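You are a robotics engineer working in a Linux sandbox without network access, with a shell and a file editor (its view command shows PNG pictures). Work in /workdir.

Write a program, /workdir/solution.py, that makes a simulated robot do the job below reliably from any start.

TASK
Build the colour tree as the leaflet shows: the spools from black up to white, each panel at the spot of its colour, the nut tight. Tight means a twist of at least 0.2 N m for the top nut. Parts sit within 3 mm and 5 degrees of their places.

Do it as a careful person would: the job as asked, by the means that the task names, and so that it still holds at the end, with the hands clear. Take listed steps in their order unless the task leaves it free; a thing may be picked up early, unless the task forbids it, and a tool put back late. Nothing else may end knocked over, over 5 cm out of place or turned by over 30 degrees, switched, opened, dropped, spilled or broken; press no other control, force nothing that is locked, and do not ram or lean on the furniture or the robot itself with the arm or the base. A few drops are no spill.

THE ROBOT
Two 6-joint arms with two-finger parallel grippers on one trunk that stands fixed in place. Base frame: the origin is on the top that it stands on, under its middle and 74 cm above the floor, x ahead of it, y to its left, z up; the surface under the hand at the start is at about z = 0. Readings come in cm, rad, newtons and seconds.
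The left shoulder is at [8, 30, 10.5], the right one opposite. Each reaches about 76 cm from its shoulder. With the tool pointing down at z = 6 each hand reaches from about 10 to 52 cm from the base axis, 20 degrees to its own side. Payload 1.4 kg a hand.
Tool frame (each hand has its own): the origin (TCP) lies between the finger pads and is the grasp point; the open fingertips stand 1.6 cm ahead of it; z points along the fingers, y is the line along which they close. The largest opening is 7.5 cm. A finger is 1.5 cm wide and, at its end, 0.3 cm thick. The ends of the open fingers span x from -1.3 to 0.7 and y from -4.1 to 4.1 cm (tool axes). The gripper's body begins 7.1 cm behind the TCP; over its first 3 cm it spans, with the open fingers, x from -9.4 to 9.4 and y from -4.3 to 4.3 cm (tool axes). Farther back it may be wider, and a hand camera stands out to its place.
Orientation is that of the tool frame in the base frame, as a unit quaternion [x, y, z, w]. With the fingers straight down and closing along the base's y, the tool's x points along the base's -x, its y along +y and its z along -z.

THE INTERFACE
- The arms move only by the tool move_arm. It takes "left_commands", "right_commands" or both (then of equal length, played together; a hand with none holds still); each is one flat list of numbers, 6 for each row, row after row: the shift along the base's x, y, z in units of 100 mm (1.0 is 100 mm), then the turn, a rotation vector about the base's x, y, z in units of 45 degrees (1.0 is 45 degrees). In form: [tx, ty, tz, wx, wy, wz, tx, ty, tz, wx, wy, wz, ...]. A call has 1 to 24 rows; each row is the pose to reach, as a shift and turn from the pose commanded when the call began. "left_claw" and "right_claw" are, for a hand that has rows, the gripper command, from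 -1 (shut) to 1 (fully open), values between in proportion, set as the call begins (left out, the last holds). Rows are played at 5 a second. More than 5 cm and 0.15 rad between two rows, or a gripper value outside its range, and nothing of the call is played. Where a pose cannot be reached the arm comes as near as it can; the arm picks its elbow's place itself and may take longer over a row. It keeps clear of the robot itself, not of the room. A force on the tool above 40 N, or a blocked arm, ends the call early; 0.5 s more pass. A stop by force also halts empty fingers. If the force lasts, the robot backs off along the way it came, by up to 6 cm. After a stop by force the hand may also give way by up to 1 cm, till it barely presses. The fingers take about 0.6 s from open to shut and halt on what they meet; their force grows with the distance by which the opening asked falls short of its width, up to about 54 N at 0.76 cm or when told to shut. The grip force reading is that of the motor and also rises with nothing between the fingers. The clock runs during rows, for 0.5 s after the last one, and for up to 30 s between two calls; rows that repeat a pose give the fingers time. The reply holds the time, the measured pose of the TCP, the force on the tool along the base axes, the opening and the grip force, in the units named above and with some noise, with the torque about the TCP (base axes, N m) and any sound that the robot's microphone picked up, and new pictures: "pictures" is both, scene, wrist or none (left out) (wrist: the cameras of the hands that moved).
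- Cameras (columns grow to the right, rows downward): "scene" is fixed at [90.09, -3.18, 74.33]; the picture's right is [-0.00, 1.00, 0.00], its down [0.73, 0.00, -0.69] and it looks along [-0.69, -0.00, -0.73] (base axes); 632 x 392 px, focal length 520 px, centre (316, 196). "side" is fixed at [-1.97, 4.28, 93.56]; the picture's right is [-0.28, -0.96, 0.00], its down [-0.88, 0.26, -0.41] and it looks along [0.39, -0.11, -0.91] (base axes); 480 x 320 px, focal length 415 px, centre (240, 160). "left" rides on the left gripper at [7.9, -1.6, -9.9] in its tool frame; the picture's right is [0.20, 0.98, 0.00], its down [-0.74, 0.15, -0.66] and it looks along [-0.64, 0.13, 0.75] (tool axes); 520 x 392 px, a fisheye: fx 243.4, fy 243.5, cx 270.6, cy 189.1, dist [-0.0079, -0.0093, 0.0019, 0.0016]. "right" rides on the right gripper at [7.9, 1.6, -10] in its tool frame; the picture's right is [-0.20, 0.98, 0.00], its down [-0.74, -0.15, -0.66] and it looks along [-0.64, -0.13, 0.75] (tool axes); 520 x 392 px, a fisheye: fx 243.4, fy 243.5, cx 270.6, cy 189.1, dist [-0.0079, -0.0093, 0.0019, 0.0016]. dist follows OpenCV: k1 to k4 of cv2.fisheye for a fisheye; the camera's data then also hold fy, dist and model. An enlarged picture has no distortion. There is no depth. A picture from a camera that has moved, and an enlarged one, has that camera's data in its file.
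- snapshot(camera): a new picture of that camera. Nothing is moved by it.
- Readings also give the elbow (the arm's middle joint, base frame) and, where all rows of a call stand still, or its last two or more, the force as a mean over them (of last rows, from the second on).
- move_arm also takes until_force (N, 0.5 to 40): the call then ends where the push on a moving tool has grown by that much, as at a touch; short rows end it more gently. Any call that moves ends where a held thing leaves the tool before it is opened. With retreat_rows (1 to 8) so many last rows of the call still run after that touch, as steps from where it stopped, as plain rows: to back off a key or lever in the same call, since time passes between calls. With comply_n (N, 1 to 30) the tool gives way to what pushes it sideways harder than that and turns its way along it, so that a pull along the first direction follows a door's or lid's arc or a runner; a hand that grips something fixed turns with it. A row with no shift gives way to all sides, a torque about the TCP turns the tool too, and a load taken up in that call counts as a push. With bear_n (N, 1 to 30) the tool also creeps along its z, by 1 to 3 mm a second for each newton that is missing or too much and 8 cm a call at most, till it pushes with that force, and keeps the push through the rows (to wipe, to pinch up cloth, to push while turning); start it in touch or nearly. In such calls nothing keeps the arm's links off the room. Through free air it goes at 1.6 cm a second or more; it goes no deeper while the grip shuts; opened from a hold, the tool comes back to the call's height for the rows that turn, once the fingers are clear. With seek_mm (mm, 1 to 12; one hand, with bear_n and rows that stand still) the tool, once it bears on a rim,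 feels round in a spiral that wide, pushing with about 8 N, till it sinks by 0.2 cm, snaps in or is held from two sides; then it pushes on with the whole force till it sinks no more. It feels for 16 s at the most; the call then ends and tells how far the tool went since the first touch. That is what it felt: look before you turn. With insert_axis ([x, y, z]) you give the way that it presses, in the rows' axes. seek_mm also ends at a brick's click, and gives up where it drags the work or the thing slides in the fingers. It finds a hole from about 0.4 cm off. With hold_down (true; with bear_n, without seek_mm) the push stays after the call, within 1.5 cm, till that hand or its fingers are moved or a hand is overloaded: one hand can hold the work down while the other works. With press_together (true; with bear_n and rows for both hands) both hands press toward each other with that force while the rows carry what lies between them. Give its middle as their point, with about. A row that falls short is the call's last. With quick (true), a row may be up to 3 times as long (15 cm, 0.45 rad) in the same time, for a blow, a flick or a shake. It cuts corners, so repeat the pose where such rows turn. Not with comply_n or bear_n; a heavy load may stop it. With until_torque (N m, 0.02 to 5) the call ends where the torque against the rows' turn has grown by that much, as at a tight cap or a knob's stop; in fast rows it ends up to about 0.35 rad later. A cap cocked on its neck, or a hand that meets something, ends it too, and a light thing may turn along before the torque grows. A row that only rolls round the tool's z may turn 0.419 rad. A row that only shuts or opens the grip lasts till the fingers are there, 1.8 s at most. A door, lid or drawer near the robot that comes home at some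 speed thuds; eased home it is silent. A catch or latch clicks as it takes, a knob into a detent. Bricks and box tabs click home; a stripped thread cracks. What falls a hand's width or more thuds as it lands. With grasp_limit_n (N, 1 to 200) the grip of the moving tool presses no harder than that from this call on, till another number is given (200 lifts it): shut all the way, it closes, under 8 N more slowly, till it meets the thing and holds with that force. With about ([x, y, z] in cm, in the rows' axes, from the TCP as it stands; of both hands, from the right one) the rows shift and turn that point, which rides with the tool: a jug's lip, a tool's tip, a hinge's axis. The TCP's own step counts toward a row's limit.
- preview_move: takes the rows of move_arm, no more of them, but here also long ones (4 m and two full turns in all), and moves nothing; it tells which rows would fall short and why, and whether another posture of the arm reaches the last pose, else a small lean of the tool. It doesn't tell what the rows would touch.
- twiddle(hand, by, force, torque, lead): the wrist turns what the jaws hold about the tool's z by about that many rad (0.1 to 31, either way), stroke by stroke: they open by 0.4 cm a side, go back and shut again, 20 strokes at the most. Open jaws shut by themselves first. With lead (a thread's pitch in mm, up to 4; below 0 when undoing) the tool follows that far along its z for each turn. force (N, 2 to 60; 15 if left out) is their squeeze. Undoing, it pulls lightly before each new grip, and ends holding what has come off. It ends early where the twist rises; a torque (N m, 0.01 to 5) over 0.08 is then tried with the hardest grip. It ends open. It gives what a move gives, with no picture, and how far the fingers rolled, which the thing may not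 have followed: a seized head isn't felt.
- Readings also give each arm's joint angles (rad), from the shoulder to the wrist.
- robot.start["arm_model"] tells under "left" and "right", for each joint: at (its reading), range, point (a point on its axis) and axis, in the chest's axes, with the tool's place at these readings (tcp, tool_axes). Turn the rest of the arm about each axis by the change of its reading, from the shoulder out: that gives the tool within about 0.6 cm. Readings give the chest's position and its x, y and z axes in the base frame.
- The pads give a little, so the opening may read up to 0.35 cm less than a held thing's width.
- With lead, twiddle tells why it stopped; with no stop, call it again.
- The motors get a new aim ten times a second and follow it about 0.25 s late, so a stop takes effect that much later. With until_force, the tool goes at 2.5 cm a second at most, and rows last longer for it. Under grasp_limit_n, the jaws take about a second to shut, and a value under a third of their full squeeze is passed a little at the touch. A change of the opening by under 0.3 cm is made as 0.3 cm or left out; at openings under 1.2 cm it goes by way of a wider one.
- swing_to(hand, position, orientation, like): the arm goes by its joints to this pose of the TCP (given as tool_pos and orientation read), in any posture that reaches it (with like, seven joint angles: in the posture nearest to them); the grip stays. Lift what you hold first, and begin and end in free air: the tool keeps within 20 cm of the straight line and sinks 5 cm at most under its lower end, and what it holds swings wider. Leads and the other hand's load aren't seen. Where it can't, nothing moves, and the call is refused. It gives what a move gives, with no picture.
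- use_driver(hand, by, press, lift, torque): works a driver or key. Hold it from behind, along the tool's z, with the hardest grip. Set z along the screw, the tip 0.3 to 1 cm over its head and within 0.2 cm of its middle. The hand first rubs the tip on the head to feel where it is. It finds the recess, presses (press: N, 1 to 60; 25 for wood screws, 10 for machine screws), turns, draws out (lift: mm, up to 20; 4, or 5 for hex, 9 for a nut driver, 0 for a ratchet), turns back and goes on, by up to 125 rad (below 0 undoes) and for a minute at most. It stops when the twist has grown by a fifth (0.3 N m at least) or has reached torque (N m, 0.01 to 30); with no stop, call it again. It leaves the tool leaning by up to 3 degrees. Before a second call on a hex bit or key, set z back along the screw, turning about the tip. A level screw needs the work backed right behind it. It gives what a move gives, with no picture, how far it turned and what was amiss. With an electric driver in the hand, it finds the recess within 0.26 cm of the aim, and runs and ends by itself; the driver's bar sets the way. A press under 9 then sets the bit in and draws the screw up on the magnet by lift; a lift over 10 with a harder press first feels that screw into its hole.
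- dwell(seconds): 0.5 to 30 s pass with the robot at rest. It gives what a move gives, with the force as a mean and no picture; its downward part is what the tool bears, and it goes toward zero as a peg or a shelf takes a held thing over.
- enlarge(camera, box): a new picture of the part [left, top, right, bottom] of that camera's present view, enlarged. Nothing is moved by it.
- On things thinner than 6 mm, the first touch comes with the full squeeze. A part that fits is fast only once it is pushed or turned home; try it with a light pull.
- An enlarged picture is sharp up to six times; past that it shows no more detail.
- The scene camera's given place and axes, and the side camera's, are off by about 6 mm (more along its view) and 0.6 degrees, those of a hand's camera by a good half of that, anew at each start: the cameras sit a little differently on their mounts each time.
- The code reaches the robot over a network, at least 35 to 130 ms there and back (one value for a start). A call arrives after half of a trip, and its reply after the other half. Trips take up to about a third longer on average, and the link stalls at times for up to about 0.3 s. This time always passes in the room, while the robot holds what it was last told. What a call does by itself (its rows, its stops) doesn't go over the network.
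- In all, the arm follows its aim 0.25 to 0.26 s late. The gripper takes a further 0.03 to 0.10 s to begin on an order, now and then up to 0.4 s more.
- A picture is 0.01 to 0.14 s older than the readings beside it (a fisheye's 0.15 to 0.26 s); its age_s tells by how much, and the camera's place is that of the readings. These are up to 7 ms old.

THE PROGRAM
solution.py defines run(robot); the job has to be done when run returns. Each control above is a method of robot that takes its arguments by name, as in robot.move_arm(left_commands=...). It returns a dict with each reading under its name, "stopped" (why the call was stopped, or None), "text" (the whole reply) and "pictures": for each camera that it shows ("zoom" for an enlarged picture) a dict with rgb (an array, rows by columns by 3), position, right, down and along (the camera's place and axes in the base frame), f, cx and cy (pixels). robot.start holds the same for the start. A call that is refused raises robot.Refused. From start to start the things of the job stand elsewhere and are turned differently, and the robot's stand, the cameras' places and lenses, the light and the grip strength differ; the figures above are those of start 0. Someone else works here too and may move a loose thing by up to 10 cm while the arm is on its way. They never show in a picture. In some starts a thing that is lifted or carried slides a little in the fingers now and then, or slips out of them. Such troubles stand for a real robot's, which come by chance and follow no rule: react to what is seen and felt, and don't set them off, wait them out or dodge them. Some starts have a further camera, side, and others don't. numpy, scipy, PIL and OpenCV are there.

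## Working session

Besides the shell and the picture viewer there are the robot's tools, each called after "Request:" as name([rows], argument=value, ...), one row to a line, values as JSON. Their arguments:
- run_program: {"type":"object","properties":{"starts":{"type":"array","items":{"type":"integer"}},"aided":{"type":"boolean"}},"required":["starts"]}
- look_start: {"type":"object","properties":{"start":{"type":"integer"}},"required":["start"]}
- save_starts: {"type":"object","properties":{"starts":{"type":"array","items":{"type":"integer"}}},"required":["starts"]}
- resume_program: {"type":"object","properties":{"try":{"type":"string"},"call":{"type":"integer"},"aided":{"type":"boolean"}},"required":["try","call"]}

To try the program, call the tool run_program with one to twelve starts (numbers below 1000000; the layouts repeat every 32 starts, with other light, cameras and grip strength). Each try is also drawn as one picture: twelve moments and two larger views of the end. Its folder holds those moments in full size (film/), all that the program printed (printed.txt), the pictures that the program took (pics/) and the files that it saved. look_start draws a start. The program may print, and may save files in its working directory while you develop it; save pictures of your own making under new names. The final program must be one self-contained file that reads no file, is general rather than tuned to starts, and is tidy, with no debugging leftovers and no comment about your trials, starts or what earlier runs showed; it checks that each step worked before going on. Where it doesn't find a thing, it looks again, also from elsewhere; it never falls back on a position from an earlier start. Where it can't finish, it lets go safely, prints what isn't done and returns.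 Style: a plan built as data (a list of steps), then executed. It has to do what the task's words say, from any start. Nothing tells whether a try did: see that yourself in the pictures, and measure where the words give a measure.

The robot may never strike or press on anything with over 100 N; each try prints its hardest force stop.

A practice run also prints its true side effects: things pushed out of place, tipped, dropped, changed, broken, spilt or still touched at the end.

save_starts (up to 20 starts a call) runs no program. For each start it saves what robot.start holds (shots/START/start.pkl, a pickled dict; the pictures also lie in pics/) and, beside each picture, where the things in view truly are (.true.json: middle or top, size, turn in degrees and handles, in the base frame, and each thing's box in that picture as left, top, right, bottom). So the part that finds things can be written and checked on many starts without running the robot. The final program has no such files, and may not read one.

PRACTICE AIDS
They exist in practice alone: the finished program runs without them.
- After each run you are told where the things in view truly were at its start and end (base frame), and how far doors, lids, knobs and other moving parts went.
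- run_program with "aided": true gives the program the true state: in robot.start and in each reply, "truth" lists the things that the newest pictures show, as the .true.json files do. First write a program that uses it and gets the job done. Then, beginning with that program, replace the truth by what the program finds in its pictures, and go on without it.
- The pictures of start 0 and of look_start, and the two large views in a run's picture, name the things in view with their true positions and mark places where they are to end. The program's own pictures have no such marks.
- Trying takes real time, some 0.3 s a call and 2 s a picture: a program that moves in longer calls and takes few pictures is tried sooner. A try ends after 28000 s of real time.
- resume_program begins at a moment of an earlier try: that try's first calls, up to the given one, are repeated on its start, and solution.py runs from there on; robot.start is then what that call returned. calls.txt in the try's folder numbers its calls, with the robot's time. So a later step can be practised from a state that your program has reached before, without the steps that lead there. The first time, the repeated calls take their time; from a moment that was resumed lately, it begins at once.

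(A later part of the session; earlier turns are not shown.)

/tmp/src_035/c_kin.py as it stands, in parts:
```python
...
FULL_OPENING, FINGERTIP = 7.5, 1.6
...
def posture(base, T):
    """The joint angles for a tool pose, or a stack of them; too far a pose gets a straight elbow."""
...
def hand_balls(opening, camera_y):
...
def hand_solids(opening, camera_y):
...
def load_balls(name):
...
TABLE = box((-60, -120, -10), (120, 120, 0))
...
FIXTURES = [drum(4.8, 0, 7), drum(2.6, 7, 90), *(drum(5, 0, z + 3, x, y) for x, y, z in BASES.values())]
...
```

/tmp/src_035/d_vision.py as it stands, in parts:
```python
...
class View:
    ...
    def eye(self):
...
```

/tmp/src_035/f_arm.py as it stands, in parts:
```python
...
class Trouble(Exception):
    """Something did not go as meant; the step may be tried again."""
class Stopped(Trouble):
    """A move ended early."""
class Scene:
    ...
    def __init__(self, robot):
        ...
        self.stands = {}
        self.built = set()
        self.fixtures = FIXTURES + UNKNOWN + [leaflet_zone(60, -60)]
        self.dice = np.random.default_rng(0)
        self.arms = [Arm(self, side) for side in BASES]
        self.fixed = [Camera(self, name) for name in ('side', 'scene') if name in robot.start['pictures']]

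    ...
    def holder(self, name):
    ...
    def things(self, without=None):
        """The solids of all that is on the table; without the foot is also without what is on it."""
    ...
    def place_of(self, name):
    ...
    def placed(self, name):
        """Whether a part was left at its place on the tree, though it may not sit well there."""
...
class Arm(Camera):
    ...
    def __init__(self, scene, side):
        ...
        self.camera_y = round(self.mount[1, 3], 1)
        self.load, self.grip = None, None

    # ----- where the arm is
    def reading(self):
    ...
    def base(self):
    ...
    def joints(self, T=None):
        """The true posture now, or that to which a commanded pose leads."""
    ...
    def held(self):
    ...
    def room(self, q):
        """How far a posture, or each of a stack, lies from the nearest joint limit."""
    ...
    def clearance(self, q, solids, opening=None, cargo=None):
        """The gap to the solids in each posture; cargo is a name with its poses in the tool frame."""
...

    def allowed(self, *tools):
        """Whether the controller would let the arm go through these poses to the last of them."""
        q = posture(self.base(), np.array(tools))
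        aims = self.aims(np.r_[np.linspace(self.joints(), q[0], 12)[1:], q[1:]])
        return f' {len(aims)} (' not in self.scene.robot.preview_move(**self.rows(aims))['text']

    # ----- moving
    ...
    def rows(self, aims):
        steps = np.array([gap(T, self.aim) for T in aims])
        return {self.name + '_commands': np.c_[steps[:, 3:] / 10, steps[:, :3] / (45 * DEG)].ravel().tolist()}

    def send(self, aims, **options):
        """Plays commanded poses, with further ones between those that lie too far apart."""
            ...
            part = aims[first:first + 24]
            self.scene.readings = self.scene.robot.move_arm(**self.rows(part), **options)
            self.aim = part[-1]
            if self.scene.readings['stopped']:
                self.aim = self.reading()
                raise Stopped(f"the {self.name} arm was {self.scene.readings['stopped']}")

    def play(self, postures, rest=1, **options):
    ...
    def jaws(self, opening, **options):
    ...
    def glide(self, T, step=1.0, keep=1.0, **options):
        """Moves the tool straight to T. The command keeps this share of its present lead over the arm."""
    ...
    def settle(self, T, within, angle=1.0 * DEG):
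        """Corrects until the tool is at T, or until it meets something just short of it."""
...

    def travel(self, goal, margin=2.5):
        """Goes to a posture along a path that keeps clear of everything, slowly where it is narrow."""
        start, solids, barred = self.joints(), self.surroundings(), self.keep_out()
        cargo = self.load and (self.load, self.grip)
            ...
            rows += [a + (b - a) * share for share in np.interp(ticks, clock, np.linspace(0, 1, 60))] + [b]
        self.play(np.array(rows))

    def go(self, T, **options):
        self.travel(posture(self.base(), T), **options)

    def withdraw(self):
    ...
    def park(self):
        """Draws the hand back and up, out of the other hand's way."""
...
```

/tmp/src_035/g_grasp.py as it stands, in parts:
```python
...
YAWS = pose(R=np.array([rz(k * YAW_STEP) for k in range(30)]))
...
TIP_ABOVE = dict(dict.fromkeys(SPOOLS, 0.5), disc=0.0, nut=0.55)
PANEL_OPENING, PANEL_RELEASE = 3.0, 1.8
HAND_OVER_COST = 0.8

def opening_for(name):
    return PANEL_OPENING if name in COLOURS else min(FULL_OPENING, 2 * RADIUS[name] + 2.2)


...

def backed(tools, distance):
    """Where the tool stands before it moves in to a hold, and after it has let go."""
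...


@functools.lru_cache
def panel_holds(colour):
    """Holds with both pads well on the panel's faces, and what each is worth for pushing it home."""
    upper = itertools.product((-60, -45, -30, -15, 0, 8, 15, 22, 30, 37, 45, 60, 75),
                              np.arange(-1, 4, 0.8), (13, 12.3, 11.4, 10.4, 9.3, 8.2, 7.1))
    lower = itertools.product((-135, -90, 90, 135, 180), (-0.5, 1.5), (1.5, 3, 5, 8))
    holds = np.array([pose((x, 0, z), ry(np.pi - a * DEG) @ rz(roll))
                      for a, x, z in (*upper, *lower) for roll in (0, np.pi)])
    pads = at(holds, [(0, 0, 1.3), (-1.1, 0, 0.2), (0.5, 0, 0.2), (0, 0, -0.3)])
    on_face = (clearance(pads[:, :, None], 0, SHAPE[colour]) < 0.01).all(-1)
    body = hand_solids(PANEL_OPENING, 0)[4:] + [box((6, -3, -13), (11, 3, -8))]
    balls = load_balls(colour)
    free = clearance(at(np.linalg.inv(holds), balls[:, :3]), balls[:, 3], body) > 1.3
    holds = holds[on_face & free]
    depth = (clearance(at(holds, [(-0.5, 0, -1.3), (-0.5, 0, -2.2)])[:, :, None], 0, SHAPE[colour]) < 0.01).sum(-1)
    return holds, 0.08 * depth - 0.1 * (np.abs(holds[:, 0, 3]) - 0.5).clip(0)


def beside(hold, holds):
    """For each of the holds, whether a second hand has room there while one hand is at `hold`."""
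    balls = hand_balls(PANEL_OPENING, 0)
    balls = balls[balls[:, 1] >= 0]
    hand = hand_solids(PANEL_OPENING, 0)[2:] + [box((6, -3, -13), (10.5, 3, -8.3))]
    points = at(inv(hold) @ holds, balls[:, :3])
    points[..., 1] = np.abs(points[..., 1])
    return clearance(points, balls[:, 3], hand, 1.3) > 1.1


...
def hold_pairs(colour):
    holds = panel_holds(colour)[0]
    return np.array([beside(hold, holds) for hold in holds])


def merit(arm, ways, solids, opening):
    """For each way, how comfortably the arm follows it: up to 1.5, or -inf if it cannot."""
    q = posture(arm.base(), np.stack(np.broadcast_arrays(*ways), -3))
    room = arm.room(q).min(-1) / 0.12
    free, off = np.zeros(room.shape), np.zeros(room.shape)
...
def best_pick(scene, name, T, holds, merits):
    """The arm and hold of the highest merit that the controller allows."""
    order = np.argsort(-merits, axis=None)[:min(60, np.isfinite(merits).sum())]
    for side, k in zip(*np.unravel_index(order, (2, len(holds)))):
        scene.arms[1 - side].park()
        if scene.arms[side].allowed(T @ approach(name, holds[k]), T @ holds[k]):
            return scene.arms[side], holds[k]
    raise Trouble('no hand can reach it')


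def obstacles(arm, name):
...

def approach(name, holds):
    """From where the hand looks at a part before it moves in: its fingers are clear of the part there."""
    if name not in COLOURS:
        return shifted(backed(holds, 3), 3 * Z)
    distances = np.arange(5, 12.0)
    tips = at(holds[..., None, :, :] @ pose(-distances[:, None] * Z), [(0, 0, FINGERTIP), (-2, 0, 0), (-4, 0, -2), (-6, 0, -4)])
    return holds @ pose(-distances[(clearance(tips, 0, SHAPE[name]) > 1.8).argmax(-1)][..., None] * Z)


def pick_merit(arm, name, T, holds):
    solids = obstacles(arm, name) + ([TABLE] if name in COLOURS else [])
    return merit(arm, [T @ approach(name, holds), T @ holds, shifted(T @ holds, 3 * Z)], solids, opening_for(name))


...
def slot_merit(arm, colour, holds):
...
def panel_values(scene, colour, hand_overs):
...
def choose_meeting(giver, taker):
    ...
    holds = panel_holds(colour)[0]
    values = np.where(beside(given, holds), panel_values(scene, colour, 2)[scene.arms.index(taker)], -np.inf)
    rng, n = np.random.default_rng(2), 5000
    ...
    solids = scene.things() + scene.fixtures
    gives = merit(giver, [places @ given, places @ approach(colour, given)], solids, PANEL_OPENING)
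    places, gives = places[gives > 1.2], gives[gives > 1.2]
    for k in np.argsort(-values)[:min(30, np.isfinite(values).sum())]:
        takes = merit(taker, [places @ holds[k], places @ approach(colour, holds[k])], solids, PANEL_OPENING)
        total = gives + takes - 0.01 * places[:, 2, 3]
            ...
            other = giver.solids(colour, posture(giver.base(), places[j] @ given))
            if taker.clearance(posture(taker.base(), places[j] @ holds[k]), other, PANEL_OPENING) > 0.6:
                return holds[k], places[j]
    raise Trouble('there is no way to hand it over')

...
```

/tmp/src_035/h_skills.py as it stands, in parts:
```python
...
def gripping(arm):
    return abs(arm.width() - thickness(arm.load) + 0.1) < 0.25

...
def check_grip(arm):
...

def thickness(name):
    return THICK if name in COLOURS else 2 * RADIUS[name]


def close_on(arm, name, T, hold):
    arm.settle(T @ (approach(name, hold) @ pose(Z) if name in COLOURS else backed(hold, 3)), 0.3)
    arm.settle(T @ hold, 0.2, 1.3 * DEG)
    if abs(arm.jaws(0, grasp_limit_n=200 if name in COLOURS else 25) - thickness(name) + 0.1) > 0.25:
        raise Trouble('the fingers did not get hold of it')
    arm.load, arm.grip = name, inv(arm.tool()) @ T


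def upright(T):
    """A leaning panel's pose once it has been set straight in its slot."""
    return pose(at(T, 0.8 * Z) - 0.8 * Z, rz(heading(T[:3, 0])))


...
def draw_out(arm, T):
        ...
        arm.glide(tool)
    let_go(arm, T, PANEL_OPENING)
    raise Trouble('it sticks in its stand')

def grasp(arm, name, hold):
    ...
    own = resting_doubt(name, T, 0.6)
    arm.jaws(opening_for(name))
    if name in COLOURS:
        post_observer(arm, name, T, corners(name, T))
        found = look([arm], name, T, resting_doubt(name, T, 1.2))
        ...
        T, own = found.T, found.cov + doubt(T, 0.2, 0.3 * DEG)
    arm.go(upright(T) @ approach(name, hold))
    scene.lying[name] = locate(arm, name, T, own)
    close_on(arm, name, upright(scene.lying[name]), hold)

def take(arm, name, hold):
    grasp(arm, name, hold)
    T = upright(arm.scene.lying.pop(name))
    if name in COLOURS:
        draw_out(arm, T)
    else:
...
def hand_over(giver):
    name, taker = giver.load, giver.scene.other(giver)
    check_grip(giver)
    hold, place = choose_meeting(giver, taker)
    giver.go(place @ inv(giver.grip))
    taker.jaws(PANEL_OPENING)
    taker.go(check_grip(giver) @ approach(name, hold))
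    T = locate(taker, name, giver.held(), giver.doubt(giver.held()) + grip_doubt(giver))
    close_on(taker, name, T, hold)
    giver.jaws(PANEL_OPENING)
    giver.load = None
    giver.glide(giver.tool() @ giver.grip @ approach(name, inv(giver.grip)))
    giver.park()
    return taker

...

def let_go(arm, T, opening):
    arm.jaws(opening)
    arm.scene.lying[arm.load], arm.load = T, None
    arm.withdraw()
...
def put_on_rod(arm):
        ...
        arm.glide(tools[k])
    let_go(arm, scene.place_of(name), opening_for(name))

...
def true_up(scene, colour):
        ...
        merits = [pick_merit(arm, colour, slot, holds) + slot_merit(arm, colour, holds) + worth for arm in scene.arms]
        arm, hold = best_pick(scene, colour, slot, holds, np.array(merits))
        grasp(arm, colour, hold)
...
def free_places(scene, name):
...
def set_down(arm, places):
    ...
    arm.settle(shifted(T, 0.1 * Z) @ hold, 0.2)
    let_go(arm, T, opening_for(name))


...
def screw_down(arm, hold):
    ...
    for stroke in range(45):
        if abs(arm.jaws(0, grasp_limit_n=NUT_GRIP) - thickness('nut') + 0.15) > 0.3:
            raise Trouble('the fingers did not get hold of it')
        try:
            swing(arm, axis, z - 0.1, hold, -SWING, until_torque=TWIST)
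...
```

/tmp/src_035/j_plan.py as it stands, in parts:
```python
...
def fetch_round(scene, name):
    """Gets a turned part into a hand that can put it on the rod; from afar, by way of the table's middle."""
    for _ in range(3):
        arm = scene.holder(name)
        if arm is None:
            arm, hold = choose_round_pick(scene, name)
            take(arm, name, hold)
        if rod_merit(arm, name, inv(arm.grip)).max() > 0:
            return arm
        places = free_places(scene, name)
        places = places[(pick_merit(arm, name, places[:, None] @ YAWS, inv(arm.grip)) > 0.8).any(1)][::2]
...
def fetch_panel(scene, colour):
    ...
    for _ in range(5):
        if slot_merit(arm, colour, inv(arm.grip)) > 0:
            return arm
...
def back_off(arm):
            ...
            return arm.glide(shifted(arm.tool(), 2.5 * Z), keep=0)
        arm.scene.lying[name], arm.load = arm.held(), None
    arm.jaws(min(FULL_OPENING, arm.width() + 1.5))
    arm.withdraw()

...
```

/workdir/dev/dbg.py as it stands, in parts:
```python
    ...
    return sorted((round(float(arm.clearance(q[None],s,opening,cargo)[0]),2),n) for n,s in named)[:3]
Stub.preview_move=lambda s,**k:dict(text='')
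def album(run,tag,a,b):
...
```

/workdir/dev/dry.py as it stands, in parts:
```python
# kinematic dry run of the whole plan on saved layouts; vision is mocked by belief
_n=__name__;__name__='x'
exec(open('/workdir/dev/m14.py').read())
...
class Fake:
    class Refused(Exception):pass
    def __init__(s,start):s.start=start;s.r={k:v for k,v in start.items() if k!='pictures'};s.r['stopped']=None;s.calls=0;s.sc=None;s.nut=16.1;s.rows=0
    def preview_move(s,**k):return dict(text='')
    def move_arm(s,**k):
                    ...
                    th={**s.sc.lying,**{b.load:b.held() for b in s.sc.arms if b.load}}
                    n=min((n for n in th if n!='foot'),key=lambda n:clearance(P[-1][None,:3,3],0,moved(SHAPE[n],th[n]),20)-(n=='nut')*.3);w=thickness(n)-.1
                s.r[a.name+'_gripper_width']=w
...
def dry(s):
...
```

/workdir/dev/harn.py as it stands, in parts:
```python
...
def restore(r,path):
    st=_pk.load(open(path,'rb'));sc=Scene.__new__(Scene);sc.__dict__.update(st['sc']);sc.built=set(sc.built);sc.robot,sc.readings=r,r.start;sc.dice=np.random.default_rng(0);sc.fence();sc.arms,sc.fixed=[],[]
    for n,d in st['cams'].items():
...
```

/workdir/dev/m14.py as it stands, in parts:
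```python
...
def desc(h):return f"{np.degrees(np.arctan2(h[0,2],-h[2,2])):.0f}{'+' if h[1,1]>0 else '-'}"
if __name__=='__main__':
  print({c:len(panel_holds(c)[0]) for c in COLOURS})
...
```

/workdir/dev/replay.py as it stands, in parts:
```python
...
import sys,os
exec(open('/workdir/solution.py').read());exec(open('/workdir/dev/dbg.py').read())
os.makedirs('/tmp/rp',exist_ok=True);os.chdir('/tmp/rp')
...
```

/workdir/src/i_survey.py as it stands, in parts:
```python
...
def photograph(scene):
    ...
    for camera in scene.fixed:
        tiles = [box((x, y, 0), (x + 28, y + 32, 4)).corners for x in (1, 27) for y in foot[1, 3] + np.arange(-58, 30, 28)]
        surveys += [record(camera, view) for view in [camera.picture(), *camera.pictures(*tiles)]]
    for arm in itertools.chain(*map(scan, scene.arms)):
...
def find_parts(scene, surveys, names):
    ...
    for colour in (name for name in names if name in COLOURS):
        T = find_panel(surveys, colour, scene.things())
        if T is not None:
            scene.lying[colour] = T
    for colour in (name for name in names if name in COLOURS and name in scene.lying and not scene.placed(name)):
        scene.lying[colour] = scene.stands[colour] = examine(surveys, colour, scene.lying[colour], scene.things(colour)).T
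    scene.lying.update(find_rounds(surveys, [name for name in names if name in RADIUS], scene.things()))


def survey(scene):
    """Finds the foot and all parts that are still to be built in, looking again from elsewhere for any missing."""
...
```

```bash
cd /workdir; export OMP_NUM_THREADS=1; cat > /tmp/ed4.py <<'EOF'
exec(open('dev/ed.py').read())
# ---- arm
sub('f_arm.py','''        self.built = set()
''','''        self.built = set()
        self.fallen = set()
        self.tried = collections.defaultdict(list)
''')
sub('f_arm.py','''        self.load, self.grip = None, None
''','''        self.load, self.grip, self.span = None, None, None
''')
sub('f_arm.py','''    def allowed(self, *tools):
        """Whether the controller would let the arm go through these poses to the last of them."""
        q = posture(self.base(), np.array(tools))
        aims = self.aims(np.r_[np.linspace(self.joints(), q[0], 12)[1:], q[1:]])
        return f' {len(aims)} (' not in self.scene.robot.preview_move(**self.rows(aims))['text']
''','''    def allowed(self, near, T):
        """Whether the controller would let the arm travel to the pose `near`, and on to T with room to spare."""
        with contextlib.suppress(Trouble, self.scene.robot.Refused):
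            route = self.route(posture(self.base(), near))
            ends = posture(self.base(), shifted(T, 0.5 * np.array([X, Y, -X, -Y])))
            aims = self.aims(np.r_[route[::-(len(route) // 20 + 1)][::-1], ends])
            return 'short' not in self.scene.robot.preview_move(**self.rows(aims))['text']
''')
sub('f_arm.py','''        steps = np.array([gap(T, self.aim) for T in aims])
        return''','''        steps = np.array([gap(T, self.aim) for T in aims])
        for before, w in zip(steps[:, :3], steps[1:, :3]):
            w -= 2 * np.pi * unit(w) * (norm(w - before) > 4)
        return''')
sub('f_arm.py','''            self.scene.readings = self.scene.robot.move_arm(**self.rows(part), **options)
            self.aim = part[-1]
            if self.scene.readings['stopped']:
                self.aim = self.reading()
                raise Stopped(f"the {self.name} arm was {self.scene.readings['stopped']}")
''','''            reply = self.scene.readings = self.scene.robot.move_arm(**self.rows(part), **options)
            self.aim = self.reading()
            if reply['stopped']:
                raise Stopped(f"the {self.name} arm was {reply['stopped']}")
            if 'out of reach' in reply['text']:
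                raise Trouble(f'the {self.name} arm fell short')
            self.aim = part[-1]
''')
sub('f_arm.py','''    def travel(self, goal, margin=2.5):
        """Goes to a posture along a path that keeps clear of everything, slowly where it is narrow."""
        start,''','''    def route(self, goal, margin=2.5):
        """Postures that lead to a goal clear of everything, and lie closer together where it is narrow."""
        if self.room(goal) < -0.03:
            raise Trouble(f'the {self.name} arm cannot reach')
        start,''')
sub('f_arm.py','''        self.play(np.array(rows))

    def go(self, T, **options):
        self.travel(posture(self.base(), T), **options)
''','''        return np.array(rows)

    def travel(self, goal, **options):
        self.play(self.route(goal, **options))

    def go(self, T):
        self.travel(posture(self.base(), T))
''')
# ---- holds
s=open('src/g_grasp.py').read()
a=s.index('def opening_for');b=s.index('def backed')
s=s[:a]+'''def by_edges(name, holds):
    return name in COLOURS and np.abs(holds[..., 0, 1]).max() > 0.7


def thickness(name, hold):
    """How wide a part is between the fingers."""
    if name in RADIUS:
        return 2 * RADIUS[name]
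    return 2 * hold[0, 3] + TAB_W if by_edges(name, hold) else THICK


def opening_for(name, holds=np.eye(4)):
    if name in RADIUS:
        return min(FULL_OPENING, 2 * RADIUS[name] + 2.2)
    return FULL_OPENING if by_edges(name, holds) else PANEL_OPENING


def leaning(tilt, z):
    """The tool leaning by so many degrees from straight down, with its fingertips' lowest corner at the height z."""
    R = ry(np.pi - tilt * DEG)
    return pose(z * Z - R @ (np.interp(tilt, (-12, 10), (-0.7, 0.6)), 0, FINGERTIP), R)


def round_holds(name):
    """Holds with the fingertips just over the table, leaning more or less."""
    return np.array([leaning(tilt, TIP_ABOVE[name]) for tilt in (10, 18, 25, 31, 37, 42, 0, -12, -24, -35)])


def toppled_holds(name, T):
    """Holds across the axis of a turned part that lies at T on its side or on its head."""
    on_head = T[2, 2] < -0.5
    below = pose(at(T, middle_of(name)) * (1, 1, 0) - 0.4 * on_head * Z, rz(heading(T[:3, 2])))
    return (inv(T) @ below @ YAWS[::1 if on_head else len(YAWS) // 2] @ round_holds(name)[:, None]).reshape(-1, 4, 4)


'''+s[b:]
a=s.index('def beside');b=s.index('@functools.lru_cache\ndef hold_pairs')
s=s[:a]+'''@functools.lru_cache
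def edge_holds(colour):
    """Holds across a panel's narrower rows, for when its faces are out of reach, and what each is worth."""
    holds, worth = [], []
    for (low, high), side, roll in itertools.product(panel_boxes(colour), (-90, 90), (-90, 90)):
        width = high[0] - low[0]
        balls = hand_balls(width + 0.8, 0)
        for z in np.arange(low[2] + 0.6, high[2] - 0.5, 0.6) if width < FULL_OPENING - 1 else ():
            face = pose((low[0] + width / 2, 0, z), rx(side * DEG) @ rz(roll * DEG))
            flush = [(leaning(tilt, -0.35), -abs(tilt) / 80) for tilt in (-15, 0, 10, 20, 30)]
            deep = [(pose(R=ry(np.pi - tilt * DEG)) @ pose((0.2, 0, -0.8)), 0.3) for tilt in range(-75, 76, 15)]
            for hold, value in flush + deep:
                if clearance(at(face @ hold, balls[:, :3]), balls[:, 3], SHAPE[colour]) > 0.2:
                    holds.append(face @ hold)
                    worth.append(value - 0.04 * abs(z - 6))
    return np.array(holds), np.array(worth)


def beside(colour, hold, holds):
    """For each of the holds on a panel's faces, whether a second hand has room there while one hand is at `hold`."""
    balls = hand_balls(PANEL_OPENING, 0)
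    hand = hand_solids(opening_for(colour, hold), 0) + [box((6, -3, -13), (10.5, 3, -8.3))]
    return clearance(at(inv(hold) @ holds, balls[:, :3]), balls[:, 3], hand, 1.3) > 1.1


'''+s[b:]
open('src/g_grasp.py','w').write(s)
sub('g_grasp.py','[beside(hold, holds) for','[beside(colour, hold, holds) for')
sub('g_grasp.py','''    """The arm and hold of the highest merit that the controller allows."""
    order = np.argsort(-merits, axis=None)[:min(60, np.isfinite(merits).sum())]
    for side, k in zip(*np.unravel_index(order, (2, len(holds)))):
        scene.arms[1 - side].park()
        if scene.arms[side].allowed(T @ approach(name, holds[k]), T @ holds[k]):
            return scene.arms[side], holds[k]
    raise Trouble('no hand can reach it')
''','''    """The arm and hold of the highest merit that the controller allows, rather not like one tried at that place."""
    merits, tools = np.reshape(merits, (2, -1)), T @ holds
    for _ in range(40):
        worth = merits.copy()
        for side, tool in scene.tried[name]:
            apart = norm(tools[:, :3] - tool[:3], axis=1) @ (1, 1, 1, 0.1)
            worth[side] -= 0.7 * np.exp(-(apart / 0.7) ** 2)
        side, k = np.unravel_index(worth.argmax(), worth.shape)
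        if np.isinf(worth[side, k]):
            break
        scene.tried[name].append((side, tools[k]))
        scene.arms[1 - side].park()
        if scene.arms[side].allowed(approach(name, T, holds[k]), tools[k]):
            return scene.arms[side], holds[k]
        merits[side, k] = -np.inf
    raise Trouble('no hand can reach it')
''')
sub('g_grasp.py','''def approach(name, holds):
    """From where the hand looks at a part before it moves in: its fingers are clear of the part there."""
    if name not in COLOURS:
        return shifted(backed(holds, 3), 3 * Z)
''','''def approach(name, T, holds):
    """From where the hand looks at a part at T before it moves in: its fingers are clear of the part there."""
    if name not in COLOURS:
        return shifted(backed(T @ holds, 3), 3 * Z)
''')
sub('g_grasp.py','    return holds @ pose(-distances[','    return T @ holds @ pose(-distances[')
sub('g_grasp.py','''    solids = obstacles(arm, name) + ([TABLE] if name in COLOURS else [])
    return merit(arm, [T @ approach(name, holds), T @ holds, shifted(T @ holds, 3 * Z)], solids, opening_for(name))
''','''    """The fingertips may touch the table, but not go under it."""
    tools = T @ holds
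    merits = merit(arm, [approach(name, T, holds), tools, shifted(tools, 3 * Z)], obstacles(arm, name), opening_for(name, holds))
    balls = hand_balls(opening_for(name, holds), arm.camera_y)
    return np.where((at(tools, balls[:, :3])[..., 2] - balls[:, 3]).min(-1) > -0.45, merits, -np.inf)
''')
sub('g_grasp.py','''    holds = panel_holds(colour)[0]
    picks = np.array([pick_merit(arm, colour, scene.lying[colour], holds) for arm in scene.arms])
    for hand_overs in (0, 3):
        total = picks + panel_values(scene, colour, hand_overs)
        if total.max() > 3 - HAND_OVER_COST:
            break
    return best_pick(scene, colour, scene.lying[colour], holds, total)
''','''    """The arm and hold for a panel: by its faces if they can be reached, else by its edges."""
    T, holds = scene.lying[colour], panel_holds(colour)[0]
    with contextlib.suppress(Trouble):
        picks = np.array([pick_merit(arm, colour, T, holds) for arm in scene.arms])
        for hand_overs in (0, 3):
            total = picks + panel_values(scene, colour, hand_overs)
            if total.max() > 3 - HAND_OVER_COST:
                break
        return best_pick(scene, colour, T, holds, total)
    holds, worth = edge_holds(colour)
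    return best_pick(scene, colour, T, holds, [pick_merit(arm, colour, T, holds) + worth for arm in scene.arms])
''')
sub('g_grasp.py','beside(given, holds)','beside(colour, given, holds)')
sub('g_grasp.py','places @ approach(colour, given)], solids, PANEL_OPENING)','approach(colour, places, given)], solids, opening_for(colour, given))')
sub('g_grasp.py','places @ approach(colour, holds[k])]','approach(colour, places, holds[k])]')
sub('g_grasp.py','''            if taker.clearance(posture(taker.base(), places[j] @ holds[k]), other, PANEL_OPENING) > 0.6:
''','''            way = np.array([places[j] @ holds[k], approach(colour, places[j], holds[k])])
            if taker.clearance(posture(taker.base(), way), other, PANEL_OPENING).min() > 0.6:
''')
# ---- skills
sub('h_skills.py','abs(arm.width() - thickness(arm.load) + 0.1) < 0.25','abs(arm.width() - arm.span) < 0.25')
sub('h_skills.py','''def thickness(name):
    return THICK if name in COLOURS else 2 * RADIUS[name]


def close_on(arm, name, T, hold):
    arm.settle(T @ (approach(name, hold) @ pose(Z) if name in COLOURS else backed(hold, 3)), 0.3)
    arm.settle(T @ hold, 0.2, 1.3 * DEG)
    if abs(arm.jaws(0, grasp_limit_n=200 if name in COLOURS else 25) - thickness(name) + 0.1) > 0.25:
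        raise Trouble('the fingers did not get hold of it')
    arm.load, arm.grip = name, inv(arm.tool()) @ T


def upright(T):
    """A leaning panel's pose once it has been set straight in its slot."""
    return pose(at(T, 0.8 * Z) - 0.8 * Z, rz(heading(T[:3, 0])))
''','''def squeeze(arm, name, hold, force):
    arm.span = thickness(name, hold) - 0.1
    if abs(arm.jaws(0, grasp_limit_n=force) - arm.span) > 0.3:
        raise Trouble('the fingers did not get hold of it')


def close_on(arm, name, T, hold):
    arm.settle(approach(name, T, hold) @ pose(Z) if name in COLOURS else backed(T @ hold, 3), 0.3)
    arm.settle(T @ hold, 0.2, 1.3 * DEG)
    squeeze(arm, name, hold, 200 if name in COLOURS else 25)
    arm.load, arm.grip = name, inv(arm.tool()) @ T


def straightened(T):
    """A standing part's pose once the fingers have set it upright."""
    return pose(at(T, 0.8 * Z) - 0.8 * Z, rz(heading(T[:3, 0]))) if standing(T) else T
''')
sub('h_skills.py','''    let_go(arm, T, PANEL_OPENING)
    raise''','''    let_go(arm, T)
    raise''')
sub('h_skills.py','''    arm.jaws(opening_for(name))
    if name in COLOURS:
        post''','''    arm.jaws(opening_for(name, hold))
    if name in COLOURS:
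        post''')
sub('h_skills.py','''    arm.go(upright(T) @ approach(name, hold))
''','''    arm.go(approach(name, straightened(T), hold))
''')
sub('h_skills.py','close_on(arm, name, upright(scene.lying[name]), hold)','close_on(arm, name, straightened(scene.lying[name]), hold)\n    scene.tried[name].clear()')
sub('h_skills.py','''    T = upright(arm.scene.lying.pop(name))
    if name in COLOURS:
''','''    T = straightened(arm.scene.lying.pop(name))
    if name in COLOURS and standing(T):
''')
sub('h_skills.py','''    check_grip(giver)
    hold, place = choose_meeting(giver, taker)
    giver.go(place @ inv(giver.grip))
    taker.jaws(PANEL_OPENING)
    taker.go(check_grip(giver) @ approach(name, hold))
''','''    for _ in range(3):
        hold, place = choose_meeting(giver, taker)
        giver.go(place @ inv(giver.grip))
        if norm(gap(check_grip(giver), place)[3:]) < 1:
            break
    taker.jaws(PANEL_OPENING)
    taker.go(approach(name, giver.held(), hold))
''')
sub('h_skills.py','''    giver.jaws(PANEL_OPENING)
    giver.load = None
    giver.glide(giver.tool() @ giver.grip @ approach(name, inv(giver.grip)))
''','''    giver.load = None
    giver.jaws(opening_for(name, inv(giver.grip)))
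    giver.glide(approach(name, giver.held(), inv(giver.grip)))
''')
sub('h_skills.py','''def let_go(arm, T, opening):
    arm.jaws(opening)
''','''def let_go(arm, T, opening=None):
    arm.jaws(opening or opening_for(arm.load, inv(arm.grip)))
''')
sub('h_skills.py','let_go(arm, scene.place_of(name), opening_for(name))','let_go(arm, scene.place_of(name))')
sub('h_skills.py','''    let_go(arm, T, opening_for(name))
''','''    let_go(arm, T)


def stand_up(scene, name):
    """Turns a toppled part a quarter toward upright: takes it with the hand leaning one way,
    and sets it down with the hand leaning the other way."""
    T, hands = scene.lying[name], np.array([leaning(tilt, 1) for tilt in (-30, -15, 0, 15, 30, 46)])

    def outcomes(holds):
        """The part's axes for each lean of the hand, the right angle to which it then tips, and what that is worth."""
        axes = hands[:, :3, :3] @ holds[..., None, :3, :3].swapaxes(-1, -2)
        tilt = np.arccos((axes[..., 2, 2] if name == 'nut' else np.abs(axes[..., 2, 2])).clip(-1, 1)) / (90 * DEG)
        return axes, np.rint(tilt) * 90 * DEG, -2 * np.rint(tilt) - 5 * np.abs(tilt - np.rint(tilt))

    holds = toppled_holds(name, T)
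    merits = [pick_merit(arm, name, T, holds) + outcomes(holds)[2].max(-1) for arm in scene.arms]
    arm, hold = best_pick(scene, name, T, holds, merits)
    take(arm, name, hold)
    axes, tilts, worth = outcomes(inv(arm.grip))
    places = (free_places(scene, name)[:, None] @ YAWS).reshape(-1, 4, 4)
    ease = np.minimum(*(pick_merit(arm, name, places, hands[k]) for k in (0, -1)))
    set_down(arm, places[np.argsort(-ease)[:30]] @ grounded(name, axes[worth.argmax()]))
    T = scene.lying[name]
    rest = grounded(name, rz(heading(T[:3, 2])) @ ry(tilts[worth.argmax()]))
    scene.lying[name] = shifted(rest, at(T, middle_of(name)) * (1, 1, 0))
''')
sub('h_skills.py','''        if abs(arm.jaws(0, grasp_limit_n=NUT_GRIP) - thickness('nut') + 0.15) > 0.3:
            raise Trouble('the fingers did not get hold of it')
''','''        squeeze(arm, 'nut', hold, NUT_GRIP)
''')
sub('h_skills.py','best_pick(scene, colour, slot, holds, np.array(merits))','best_pick(scene, colour, slot, holds, merits)')
# ---- survey
sub('i_survey.py','''        T = find_panel(surveys, colour, scene.things())
''','''        T = find_panel(surveys, colour, scene.things(), scene.fallen)
''')
sub('i_survey.py','''    for colour in (name for name in names if name in COLOURS and name in scene.lying and not scene.placed(name)):
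        scene.lying[colour] = scene.stands[colour] = examine(surveys, colour, scene.lying[colour], scene.things(colour)).T
    scene.lying.update(find_rounds(surveys, [name for name in names if name in RADIUS], scene.things()))
''','''    for colour in (name for name in names if name in COLOURS and name in scene.lying and not scene.placed(name)):
        scene.lying[colour] = examine(surveys, colour, scene.lying[colour], scene.things(colour)).T
        if standing(scene.lying[colour]):
            scene.stands[colour] = scene.lying[colour]
    scene.lying.update(find_rounds(surveys, [name for name in names if name in RADIUS], scene.things(), scene.fallen))
''')
sub('i_survey.py','''            break
        for y in''','''            break
        scene.fallen |= set(names) - set(scene.lying)
        for y in''')
# ---- plan
sub('j_plan.py','''    for _ in range(3):
        arm = scene.holder(name)
        if arm is None:
            arm, hold''','''    for _ in range(6):
        arm = scene.holder(name)
        if arm is None and not standing(scene.lying[name]):
            stand_up(scene, name)
            continue
        if arm is None:
            arm, hold''')
sub('j_plan.py','''        if slot_merit(arm, colour, inv(arm.grip)) > 0:''','''        if not by_edges(colour, inv(arm.grip)) and slot_merit(arm, colour, inv(arm.grip)) > 0:''')
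sub('j_plan.py','''        arm.scene.lying[name], arm.load = arm.held(), None
''','''        arm.scene.lying[name], arm.load = arm.held(), None
        arm.scene.fallen.add(name)
''')
EOF
python3 /tmp/ed4.py && grep -n "upright(\|thickness(" src/*.py dev/dry.py dev/harn.py dev/m14.py | cut -c1-150
```

```text
src/g_grasp.py:19:def thickness(name, hold):
src/h_skills.py:95:    arm.span = thickness(name, hold) - 0.1
dev/dry.py:23:                    n=min((n for n in th if n!='foot'),key=lambda n:clearance(P[-1][None,:3,3],0,moved(SHAPE[n],th[n]),20)-(n=='nut')*.3
```

```bash
cd /workdir; export OMP_NUM_THREADS=1; cat > /tmp/ed5.py <<'EOF'
exec(open('dev/ed.py').read())
sub('g_grasp.py','''    """The fingertips may touch the table, but not go under it."""
    tools = T @ holds
    merits = merit(arm, [approach(name, T, holds), tools, shifted(tools, 3 * Z)], obstacles(arm, name), opening_for(name, holds))
    balls = hand_balls(opening_for(name, holds), arm.camera_y)
    return np.where((at(tools, balls[:, :3])[..., 2] - balls[:, 3]).min(-1) > -0.45, merits, -np.inf)
''','''    """The merit of taking a part at T by each of the holds. Only the fingertips may touch the table."""
    tools, opening = T @ holds, opening_for(name, holds)
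    merits = merit(arm, [approach(name, T, holds), tools, shifted(tools, 3 * Z)], obstacles(arm, name), opening)
    balls = hand_balls(opening, arm.camera_y)
    heights = at(tools, balls[:, :3])[..., 2] - balls[:, 3]
    return np.where((heights > np.interp(balls[:, 2], (-6, 1), (1, -0.45))).all(-1), merits, -np.inf)
''')
sub('dev/dry.py',"w=thickness(n)-.1","w=a.span")
sub('dev/dry.py',"s.r['stopped']=None;s.calls","s.r['stopped']=None;s.r['text']='';s.calls")
sub('dev/dbg.py',"Stub.preview_move=","Stub.Refused=KeyError\nStub.preview_move=")
sub('dev/harn.py',"sc.built=set(sc.built);","sc.built=set(sc.built);sc.__dict__.setdefault('fallen',set());sc.tried=collections.defaultdict(list);")
EOF
python3 /tmp/ed5.py
cat > dev/m35.py <<'EOF'
# dry runs with fallen parts: m35.py LAYOUT name count
__name__='x'
exec(open('/workdir/dev/dry.py').read().replace("_n=__name__","_n='y'"))
s,name=int(sys.argv[1]),sys.argv[2];rng=np.random.default_rng(s)
_take=take
def take(arm,name,hold):
    T=arm.scene.lying[name];t=T@hold;o.append(f"{arm.name[0]}[{lean(T)/DEG:.0f}:{np.degrees(np.arctan2(-t[2,0],-t[2,2])):.0f}{' z%.1f'%hold[2,3] if name in COLOURS else ''}]");_take(arm,name,hold)
_sd=set_down
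def set_down(arm,p):
    n=arm.load;_sd(arm,p);o.append(f"down{lean(arm.scene.lying[n])/DEG:.0f}")
_ho=hand_over
def hand_over(g):
    a=_ho(g);o.append('>'+a.name[0]+desc(inv(a.grip)));return a
for k in range(int(sys.argv[3])):
    sc=world(s);r=sc.robot=Fake(sc.robot.start);r.sc=sc;t=time.time();o=[]
    for a in sc.arms:a.errors=np.zeros(24)
    raise_hands(sc);survey(sc);sc.lying.pop(name)
    while 1:
        R=rz(rng.uniform(0,7))@(rx(rng.choice([-1,1])*np.pi/2) if name in COLOURS else ry(rng.choice([90,180] if name=='nut' else [90])*DEG))
        T=shifted(grounded(name,R),(rng.uniform(15,48),rng.uniform(-40,40),0));b=load_balls(name)
        if clearance(at(T,b[:,:3]),b[:,3],sc.things()+FIXTURES)>0.5:break
    sc.lying[name]=T
    try:(fetch_panel if name in COLOURS else fetch_round)(sc,name);o.append('OK')
    except Trouble as e:o.append(f'FAIL {e} {[f.name for f in _tb.extract_tb(e.__traceback__)[1:4]]}')
    print(s,name,at(T,middle_of(name))[:2].round(),round(heading(T[:3,2])/DEG),'gap %.1f'%clearance(at(T,b[:,:3]),b[:,3],sc.things(name),9) if name in sc.lying or 1 else '',' '.join(o),round(time.time()-t),flush=True)
EOF
(python3 dev/m35.py 1 nut 10; python3 dev/m35.py 3 black 8) > /tmp/o1 2>&1 & (python3 dev/m35.py 2 blue 5;python3 dev/m35.py 4 yellow 5; python3 dev/m35.py 5 red 5) > /tmp/o2 2>&1; wait; cat /tmp/o1 /tmp/o2
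```

```text
1 nut [20. 36.] -155 gap 9.0 l[180:-24] down110 l[90:-24] FAIL there is no free place for it ['fetch_round', 'stand_up', 'set_down'] 1
1 nut [16. 20.] 164 gap 3.0 r[180:42] down108 r[90:-35] down9 r[0:10] down0 l[0:42] OK 5
1 nut [24. 20.] 82 gap 1.0 l[90:42] down18 l[0:42] OK 1
1 nut [ 33. -18.] -69 gap 4.0 r[90:-24] FAIL there is no free place for it ['fetch_round', 'stand_up', 'set_down'] 1
1 nut [ 32. -31.] 64 gap 9.0 r[90:0] down90 r[90:-35] down9 r[0:10] down0 l[0:42] OK 5
1 nut [32. -3.] 8 gap 3.0 l[90:31] down91 l[90:-24] FAIL there is no free place for it ['fetch_round', 'stand_up', 'set_down'] 1
1 nut [43.  1.] -122 gap 0.0 FAIL no hand can reach it ['fetch_round', 'stand_up', 'best_pick'] 0
1 nut [ 40. -28.] -155 gap 4.0 r[90:42] down18 l[0:42] OK 1
1 nut [ 41. -25.] -31 gap 0.0 r[90:10] down85 r[90:-35] down9 r[0:10] down0 l[0:42] OK 5
1 nut [ 21. -33.] -38 gap 9.0 r[180:-24] down110 r[90:-35] down9 r[0:10] down0 l[0:42] OK 5
3 black [20. 19.] -168 gap 1.0 l[90:42] down18 l[0:31] OK 1
3 black [34. 19.] 173 gap 2.0 l[90:42] down18 l[0:31] OK 1
3 black [24. 12.] 24 gap 0.0 FAIL no hand can reach it ['fetch_round', 'stand_up', 'best_pick'] 0
3 black [ 25. -40.] -81 gap 8.0 r[90:-24] down20 r[0:37] OK 1
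3 black [ 25. -15.] 30 gap 4.0 r[90:37] down157 r[0:37] OK 1
3 black [16. 17.] -50 gap 5.0 r[90:37] down23 r[0:37] OK 1
3 black [18. 13.] 150 gap 6.0 l[90:31] down29 l[0:31] OK 1
3 black [22. 10.] 14 gap 1.0 l[90:-35] down171 l[0:31] OK 1
2 blue [ 42. -33.] -165 gap 9.0 r[90:0 z8.1] >l15+ OK 10
2 blue [ 39. -25.] -29 gap 3.0 r[90:0 z7.5] >l22+ OK 1
2 blue [ 22. -32.] -60 gap 9.0 r[90:0 z7.5] >l22+ OK 1
2 blue [28. 38.] -115 gap 0.0 l[90:10 z0.3] >r-90- >l22+ OK 1
2 blue [ 28. -24.] -33 gap 4.0 r[90:0 z7.5] >l22+ OK 1
4 yellow [ 47. -34.] -72 gap 3.0 r[90:0 z5.7] FAIL there is no way to hand it over ['fetch_panel', 'hand_over', 'hand_over'] 22
4 yellow [ 42. -31.] -112 gap 3.0 r[90:0 z6.3] >l30+ OK 1
4 yellow [ 32. -34.] -175 gap 6.0 r[90:0 z6.3] >l30+ OK 1
4 yellow [ 38. -33.] 11 gap 3.0 r[90:0 z5.7] >l30+ OK 1
4 yellow [ 22. -34.] -65 gap 5.0 r[90:0 z6.3] FAIL there is no way to hand it over ['fetch_panel', 'hand_over', 'hand_over'] 1
5 red [ 32. -17.] 53 gap 0.0 r[90:0 z2.1] >l-15+ OK 9
5 red [28. -7.] -68 gap 3.0 r[90:0 z2.7] >l-30+ OK 1
5 red [48. 12.] 108 gap 0.0 FAIL no hand can reach it ['fetch_panel', 'choose_panel_pick', 'best_pick'] 0
5 red [ 38. -40.] 80 gap 9.0 r[90:0 z2.7] >l-30+ OK 1
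5 red [ 23. -39.] -67 gap 7.0 r[90:0 z9.9] >l180+ >r75+ OK 1
```

```bash
cd /workdir; export OMP_NUM_THREADS=1; cat > /tmp/ed6.py <<'EOF'
exec(open('dev/ed.py').read())
sub('g_grasp.py','''    on_head = T[2, 2] < -0.5
    below = pose(at(T, middle_of(name)) * (1, 1, 0) - 0.4 * on_head * Z, rz(heading(T[:3, 2])))
    return (inv(T) @ below @ YAWS[::1 if on_head else len(YAWS) // 2] @ round_holds(name)[:, None]).reshape(-1, 4, 4)
''','''    on_head = T[2, 2] < -0.5
    below = pose((*at(T, middle_of(name))[:2], corners(name, T)[:, 2].min()), rz(heading(T[:3, 2])))
    hands = np.array([leaning(tilt, 0.2 if on_head else 0.55) for tilt in LEANS])
    return (inv(T) @ below @ YAWS[::1 if on_head else len(YAWS) // 2] @ hands[:, None]).reshape(-1, 4, 4)
''')
sub('g_grasp.py','''PANEL_OPENING, PANEL_RELEASE''','''# The leans (degrees) that a hand can take close to the table.
LEANS = (-35, -28, -20, -10, 0, 15, 30, 40, 46)
PANEL_OPENING, PANEL_RELEASE''')
sub('g_grasp.py','(-6, 1), (1, -0.45)','(-6, 1), (0.7, -0.45)')
sub('h_skills.py','for tilt in (-30, -15, 0, 15, 30, 46)])','for tilt in LEANS])')
sub('h_skills.py','''    ease = np.minimum(*(pick_merit(arm, name, places, hands[k]) for k in (0, -1)))
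    set_down(arm, places[np.argsort(-ease)[:30]] @ grounded(name, axes[worth.argmax()]))
    T = scene.lying[name]
    rest = grounded(name, rz(heading(T[:3, 2])) @ ry(tilts[worth.argmax()]))
    scene.lying[name] = shifted(rest, at(T, middle_of(name)) * (1, 1, 0))
''','''    ease = np.minimum(*(pick_merit(arm, name, places, hands[k]) for k in (0, -1)))
    places = places[np.argsort(-ease)[:30]] @ np.array([grounded(name, R) for R in axes])[:, None]
    best = (worth + pick_merit(arm, name, places, inv(arm.grip)).max(1)).argmax()
    set_down(arm, places[best])
    T = scene.lying[name]
    rest = grounded(name, rz(heading(T[:3, 2])) @ ry(tilts[best]))
    scene.lying[name] = shifted(rest, at(T, middle_of(name)) * (1, 1, 0))
''')
EOF
python3 /tmp/ed6.py
cat > /tmp/t.py <<'EOF'
exec(open('dev/m14.py').read().replace("__name__=='__main__'","0"))
sc=world(4)
for c in ('yellow','red'):
    E,w=edge_holds(c);H=panel_holds(c)[0];t=time.time();V=panel_values(sc,c,2);print(c,len(E),len(H),time.time()-t)
    t=time.time()
    for e in E[(np.abs(E[:,1,2])>.999)&(np.abs(np.abs(E[:,1,3])-1.25)<.05)][:48:1]:
        ok=beside(c,e,H);print(e[:3,3].round(1),e[2,0].round(),ok.sum(),np.where(ok,V,-9).max(1).round(1),end=' | ')
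    print(time.time()-t)
EOF
python3 /tmp/t.py; python3 dev/m35.py 1 nut 10
```

```text
yellow 566 707 18.30874538421631
[0.5 1.2 2.1] -1.0 563 [1.4 0.7] | [0.5 1.2 2.7] -1.0 552 [1.4 0.7] | [0.5 1.2 3.3] -1.0 531 [1.4 0.7] | [0.5 1.2 3.9] -1.0 507 [1.4 0.7] | [0.5 1.2 4.5] -1.0 459 [1.4 0.7] | [0.5 1.2 5.1] -1.0 420 [1.4 0.7] | [0.5 1.2 5.7] -1.0 342 [1.4 0.7] | [0.5 1.2 6.3] -1.0 287 [1.4 0.7] | [0.5 1.2 6.9] -1.0 204 [1.4 0.7] | [0.5 1.2 2.1] 1.0 642 [1.4 0.5] | [0.5 1.2 2.7] 1.0 636 [1.4 0.5] | [0.5 1.2 3.3] 1.0 631 [1.4 0.5] | [0.5 1.2 3.9] 1.0 620 [1.4 0.5] | [0.5 1.2 4.5] 1.0 614 [1.4 0.5] | [0.5 1.2 5.1] 1.0 603 [1.4 0.7] | [0.5 1.2 5.7] 1.0 593 [1.4 0.7] | [0.5 1.2 6.3] 1.0 579 [1.4 0.7] | [0.5 1.2 6.9] 1.0 567 [1.4 0.7] | [0.5 1.2 7.5] 1.0 528 [1.4 0.7] | [ 0.5 -1.2  2.1] 1.0 642 [1.4 0.5] | [ 0.5 -1.2  2.7] 1.0 636 [1.4 0.5] | [ 0.5 -1.2  3.3] 1.0 631 [1.4 0.5] | [ 0.5 -1.2  3.9] 1.0 620 [1.4 0.5] | [ 0.5 -1.2  4.5] 1.0 614 [1.4 0.5] | [ 0.5 -1.2  5.1] 1.0 603 [1.4 0.7] | [ 0.5 -1.2  5.7] 1.0 593 [1.4 0.7] | [ 0.5 -1.2  6.3] 1.0 579 [1.4 0.7] | [ 0.5 -1.2  6.9] 1.0 567 [1.4 0.7] | [ 0.5 -1.2  7.5] 1.0 528 [1.4 0.7] | [ 0.5 -1.2  2.1] -1.0 563 [1.4 0.7] | [ 0.5 -1.2  2.7] -1.0 552 [1.4 0.7] | [ 0.5 -1.2  3.3] -1.0 531 [1.4 0.7] | [ 0.5 -1.2  3.9] -1.0 507 [1.4 0.7] | [ 0.5 -1.2  4.5] -1.0 459 [1.4 0.7] | [ 0.5 -1.2  5.1] -1.0 420 [1.4 0.7] | [ 0.5 -1.2  5.7] -1.0 342 [1.4 0.7] | [ 0.5 -1.2  6.3] -1.0 287 [1.4 0.7] | [ 0.5 -1.2  6.9] -1.0 204 [1.4 0.7] | [1.2 1.2 9.3] -1.0 45 [1.3 0.7] | [1.2 1.2 9.3] 1.0 353 [1.4 0.7] | [1.2 1.2 9.9] 1.0 263 [1.4 0.7] | [ 1.2 -1.2  9.3] 1.0 353 [1.4 0.7] | [ 1.2 -1.2  9.9] 1.0 263 [1.4 0.7] | [ 1.2 -1.2  9.3] -1.0 45 [1.3 0.7] | 0.6100306510925293
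red 210 493 7.888677358627319
[0.5 1.2 2.1] -1.0 312 [1.6 1.6] | [0.5 1.2 2.1] 1.0 429 [1.6 1.6] | [0.5 1.2 2.7] 1.0 423 [1.6 1.6] | [ 0.5 -1.2  2.1] 1.0 429 [1.6 1.6] | [ 0.5 -1.2  2.7] 1.0 423 [1.6 1.6] | [ 0.5 -1.2  2.1] -1.0 312 [1.6 1.6] | [0.5 1.2 9.9] -1.0 33 [0.8 0.8] | [ 0.5  1.2 10.5] -1.0 33 [0.8 0.8] | [ 0.5  1.2 10.5] 1.0 120 [1.6 1.6] | [ 0.5 -1.2 10.5] 1.0 120 [1.6 1.6] | [ 0.5 -1.2  9.9] -1.0 33 [0.8 0.8] | [ 0.5 -1.2 10.5] -1.0 33 [0.8 0.8] | [-0.2  1.2 12.3] -1.0 48 [0.8 0.8] | [-0.2  1.2 12.9] -1.0 46 [0.8 0.8] | [-0.2  1.2 12.9] 1.0 56 [1.4 1.2] | [-0.2 -1.2 12.9] 1.0 56 [1.4 1.2] | [-0.2 -1.2 12.3] -1.0 48 [0.8 0.8] | [-0.2 -1.2 12.9] -1.0 46 [0.8 0.8] | 0.21840500831604004
1 nut [20. 36.] -155 gap 9.0 l[180:-28] down106 l[90:-28] down16 l[0:42] OK 2
1 nut [16. 20.] 164 gap 3.0 r[180:46] down99 r[90:-35] down9 l[0:42] OK 2
1 nut [24. 20.] 82 gap 1.0 l[90:40] down15 l[0:42] OK 1
1 nut [ 33. -18.] -69 gap 4.0 r[90:40] down15 l[0:42] OK 1
1 nut [ 32. -31.] 64 gap 9.0 r[90:30] down90 r[90:-28] down16 l[0:42] OK 2
1 nut [32. -3.] 8 gap 3.0 r[90:30] down90 r[90:-28] down16 l[0:42] OK 2
1 nut [43.  1.] -122 gap 0.0 FAIL no hand can reach it ['fetch_round', 'stand_up', 'best_pick'] 0
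1 nut [ 40. -28.] -155 gap 4.0 r[90:46] down9 l[0:42] OK 1
1 nut [ 41. -25.] -31 gap 0.0 FAIL no hand can reach it ['fetch_round', 'stand_up', 'best_pick'] 0
1 nut [ 21. -33.] -38 gap 9.0 l[180:46] down99 l[90:40] down15 l[0:42] OK 2
```

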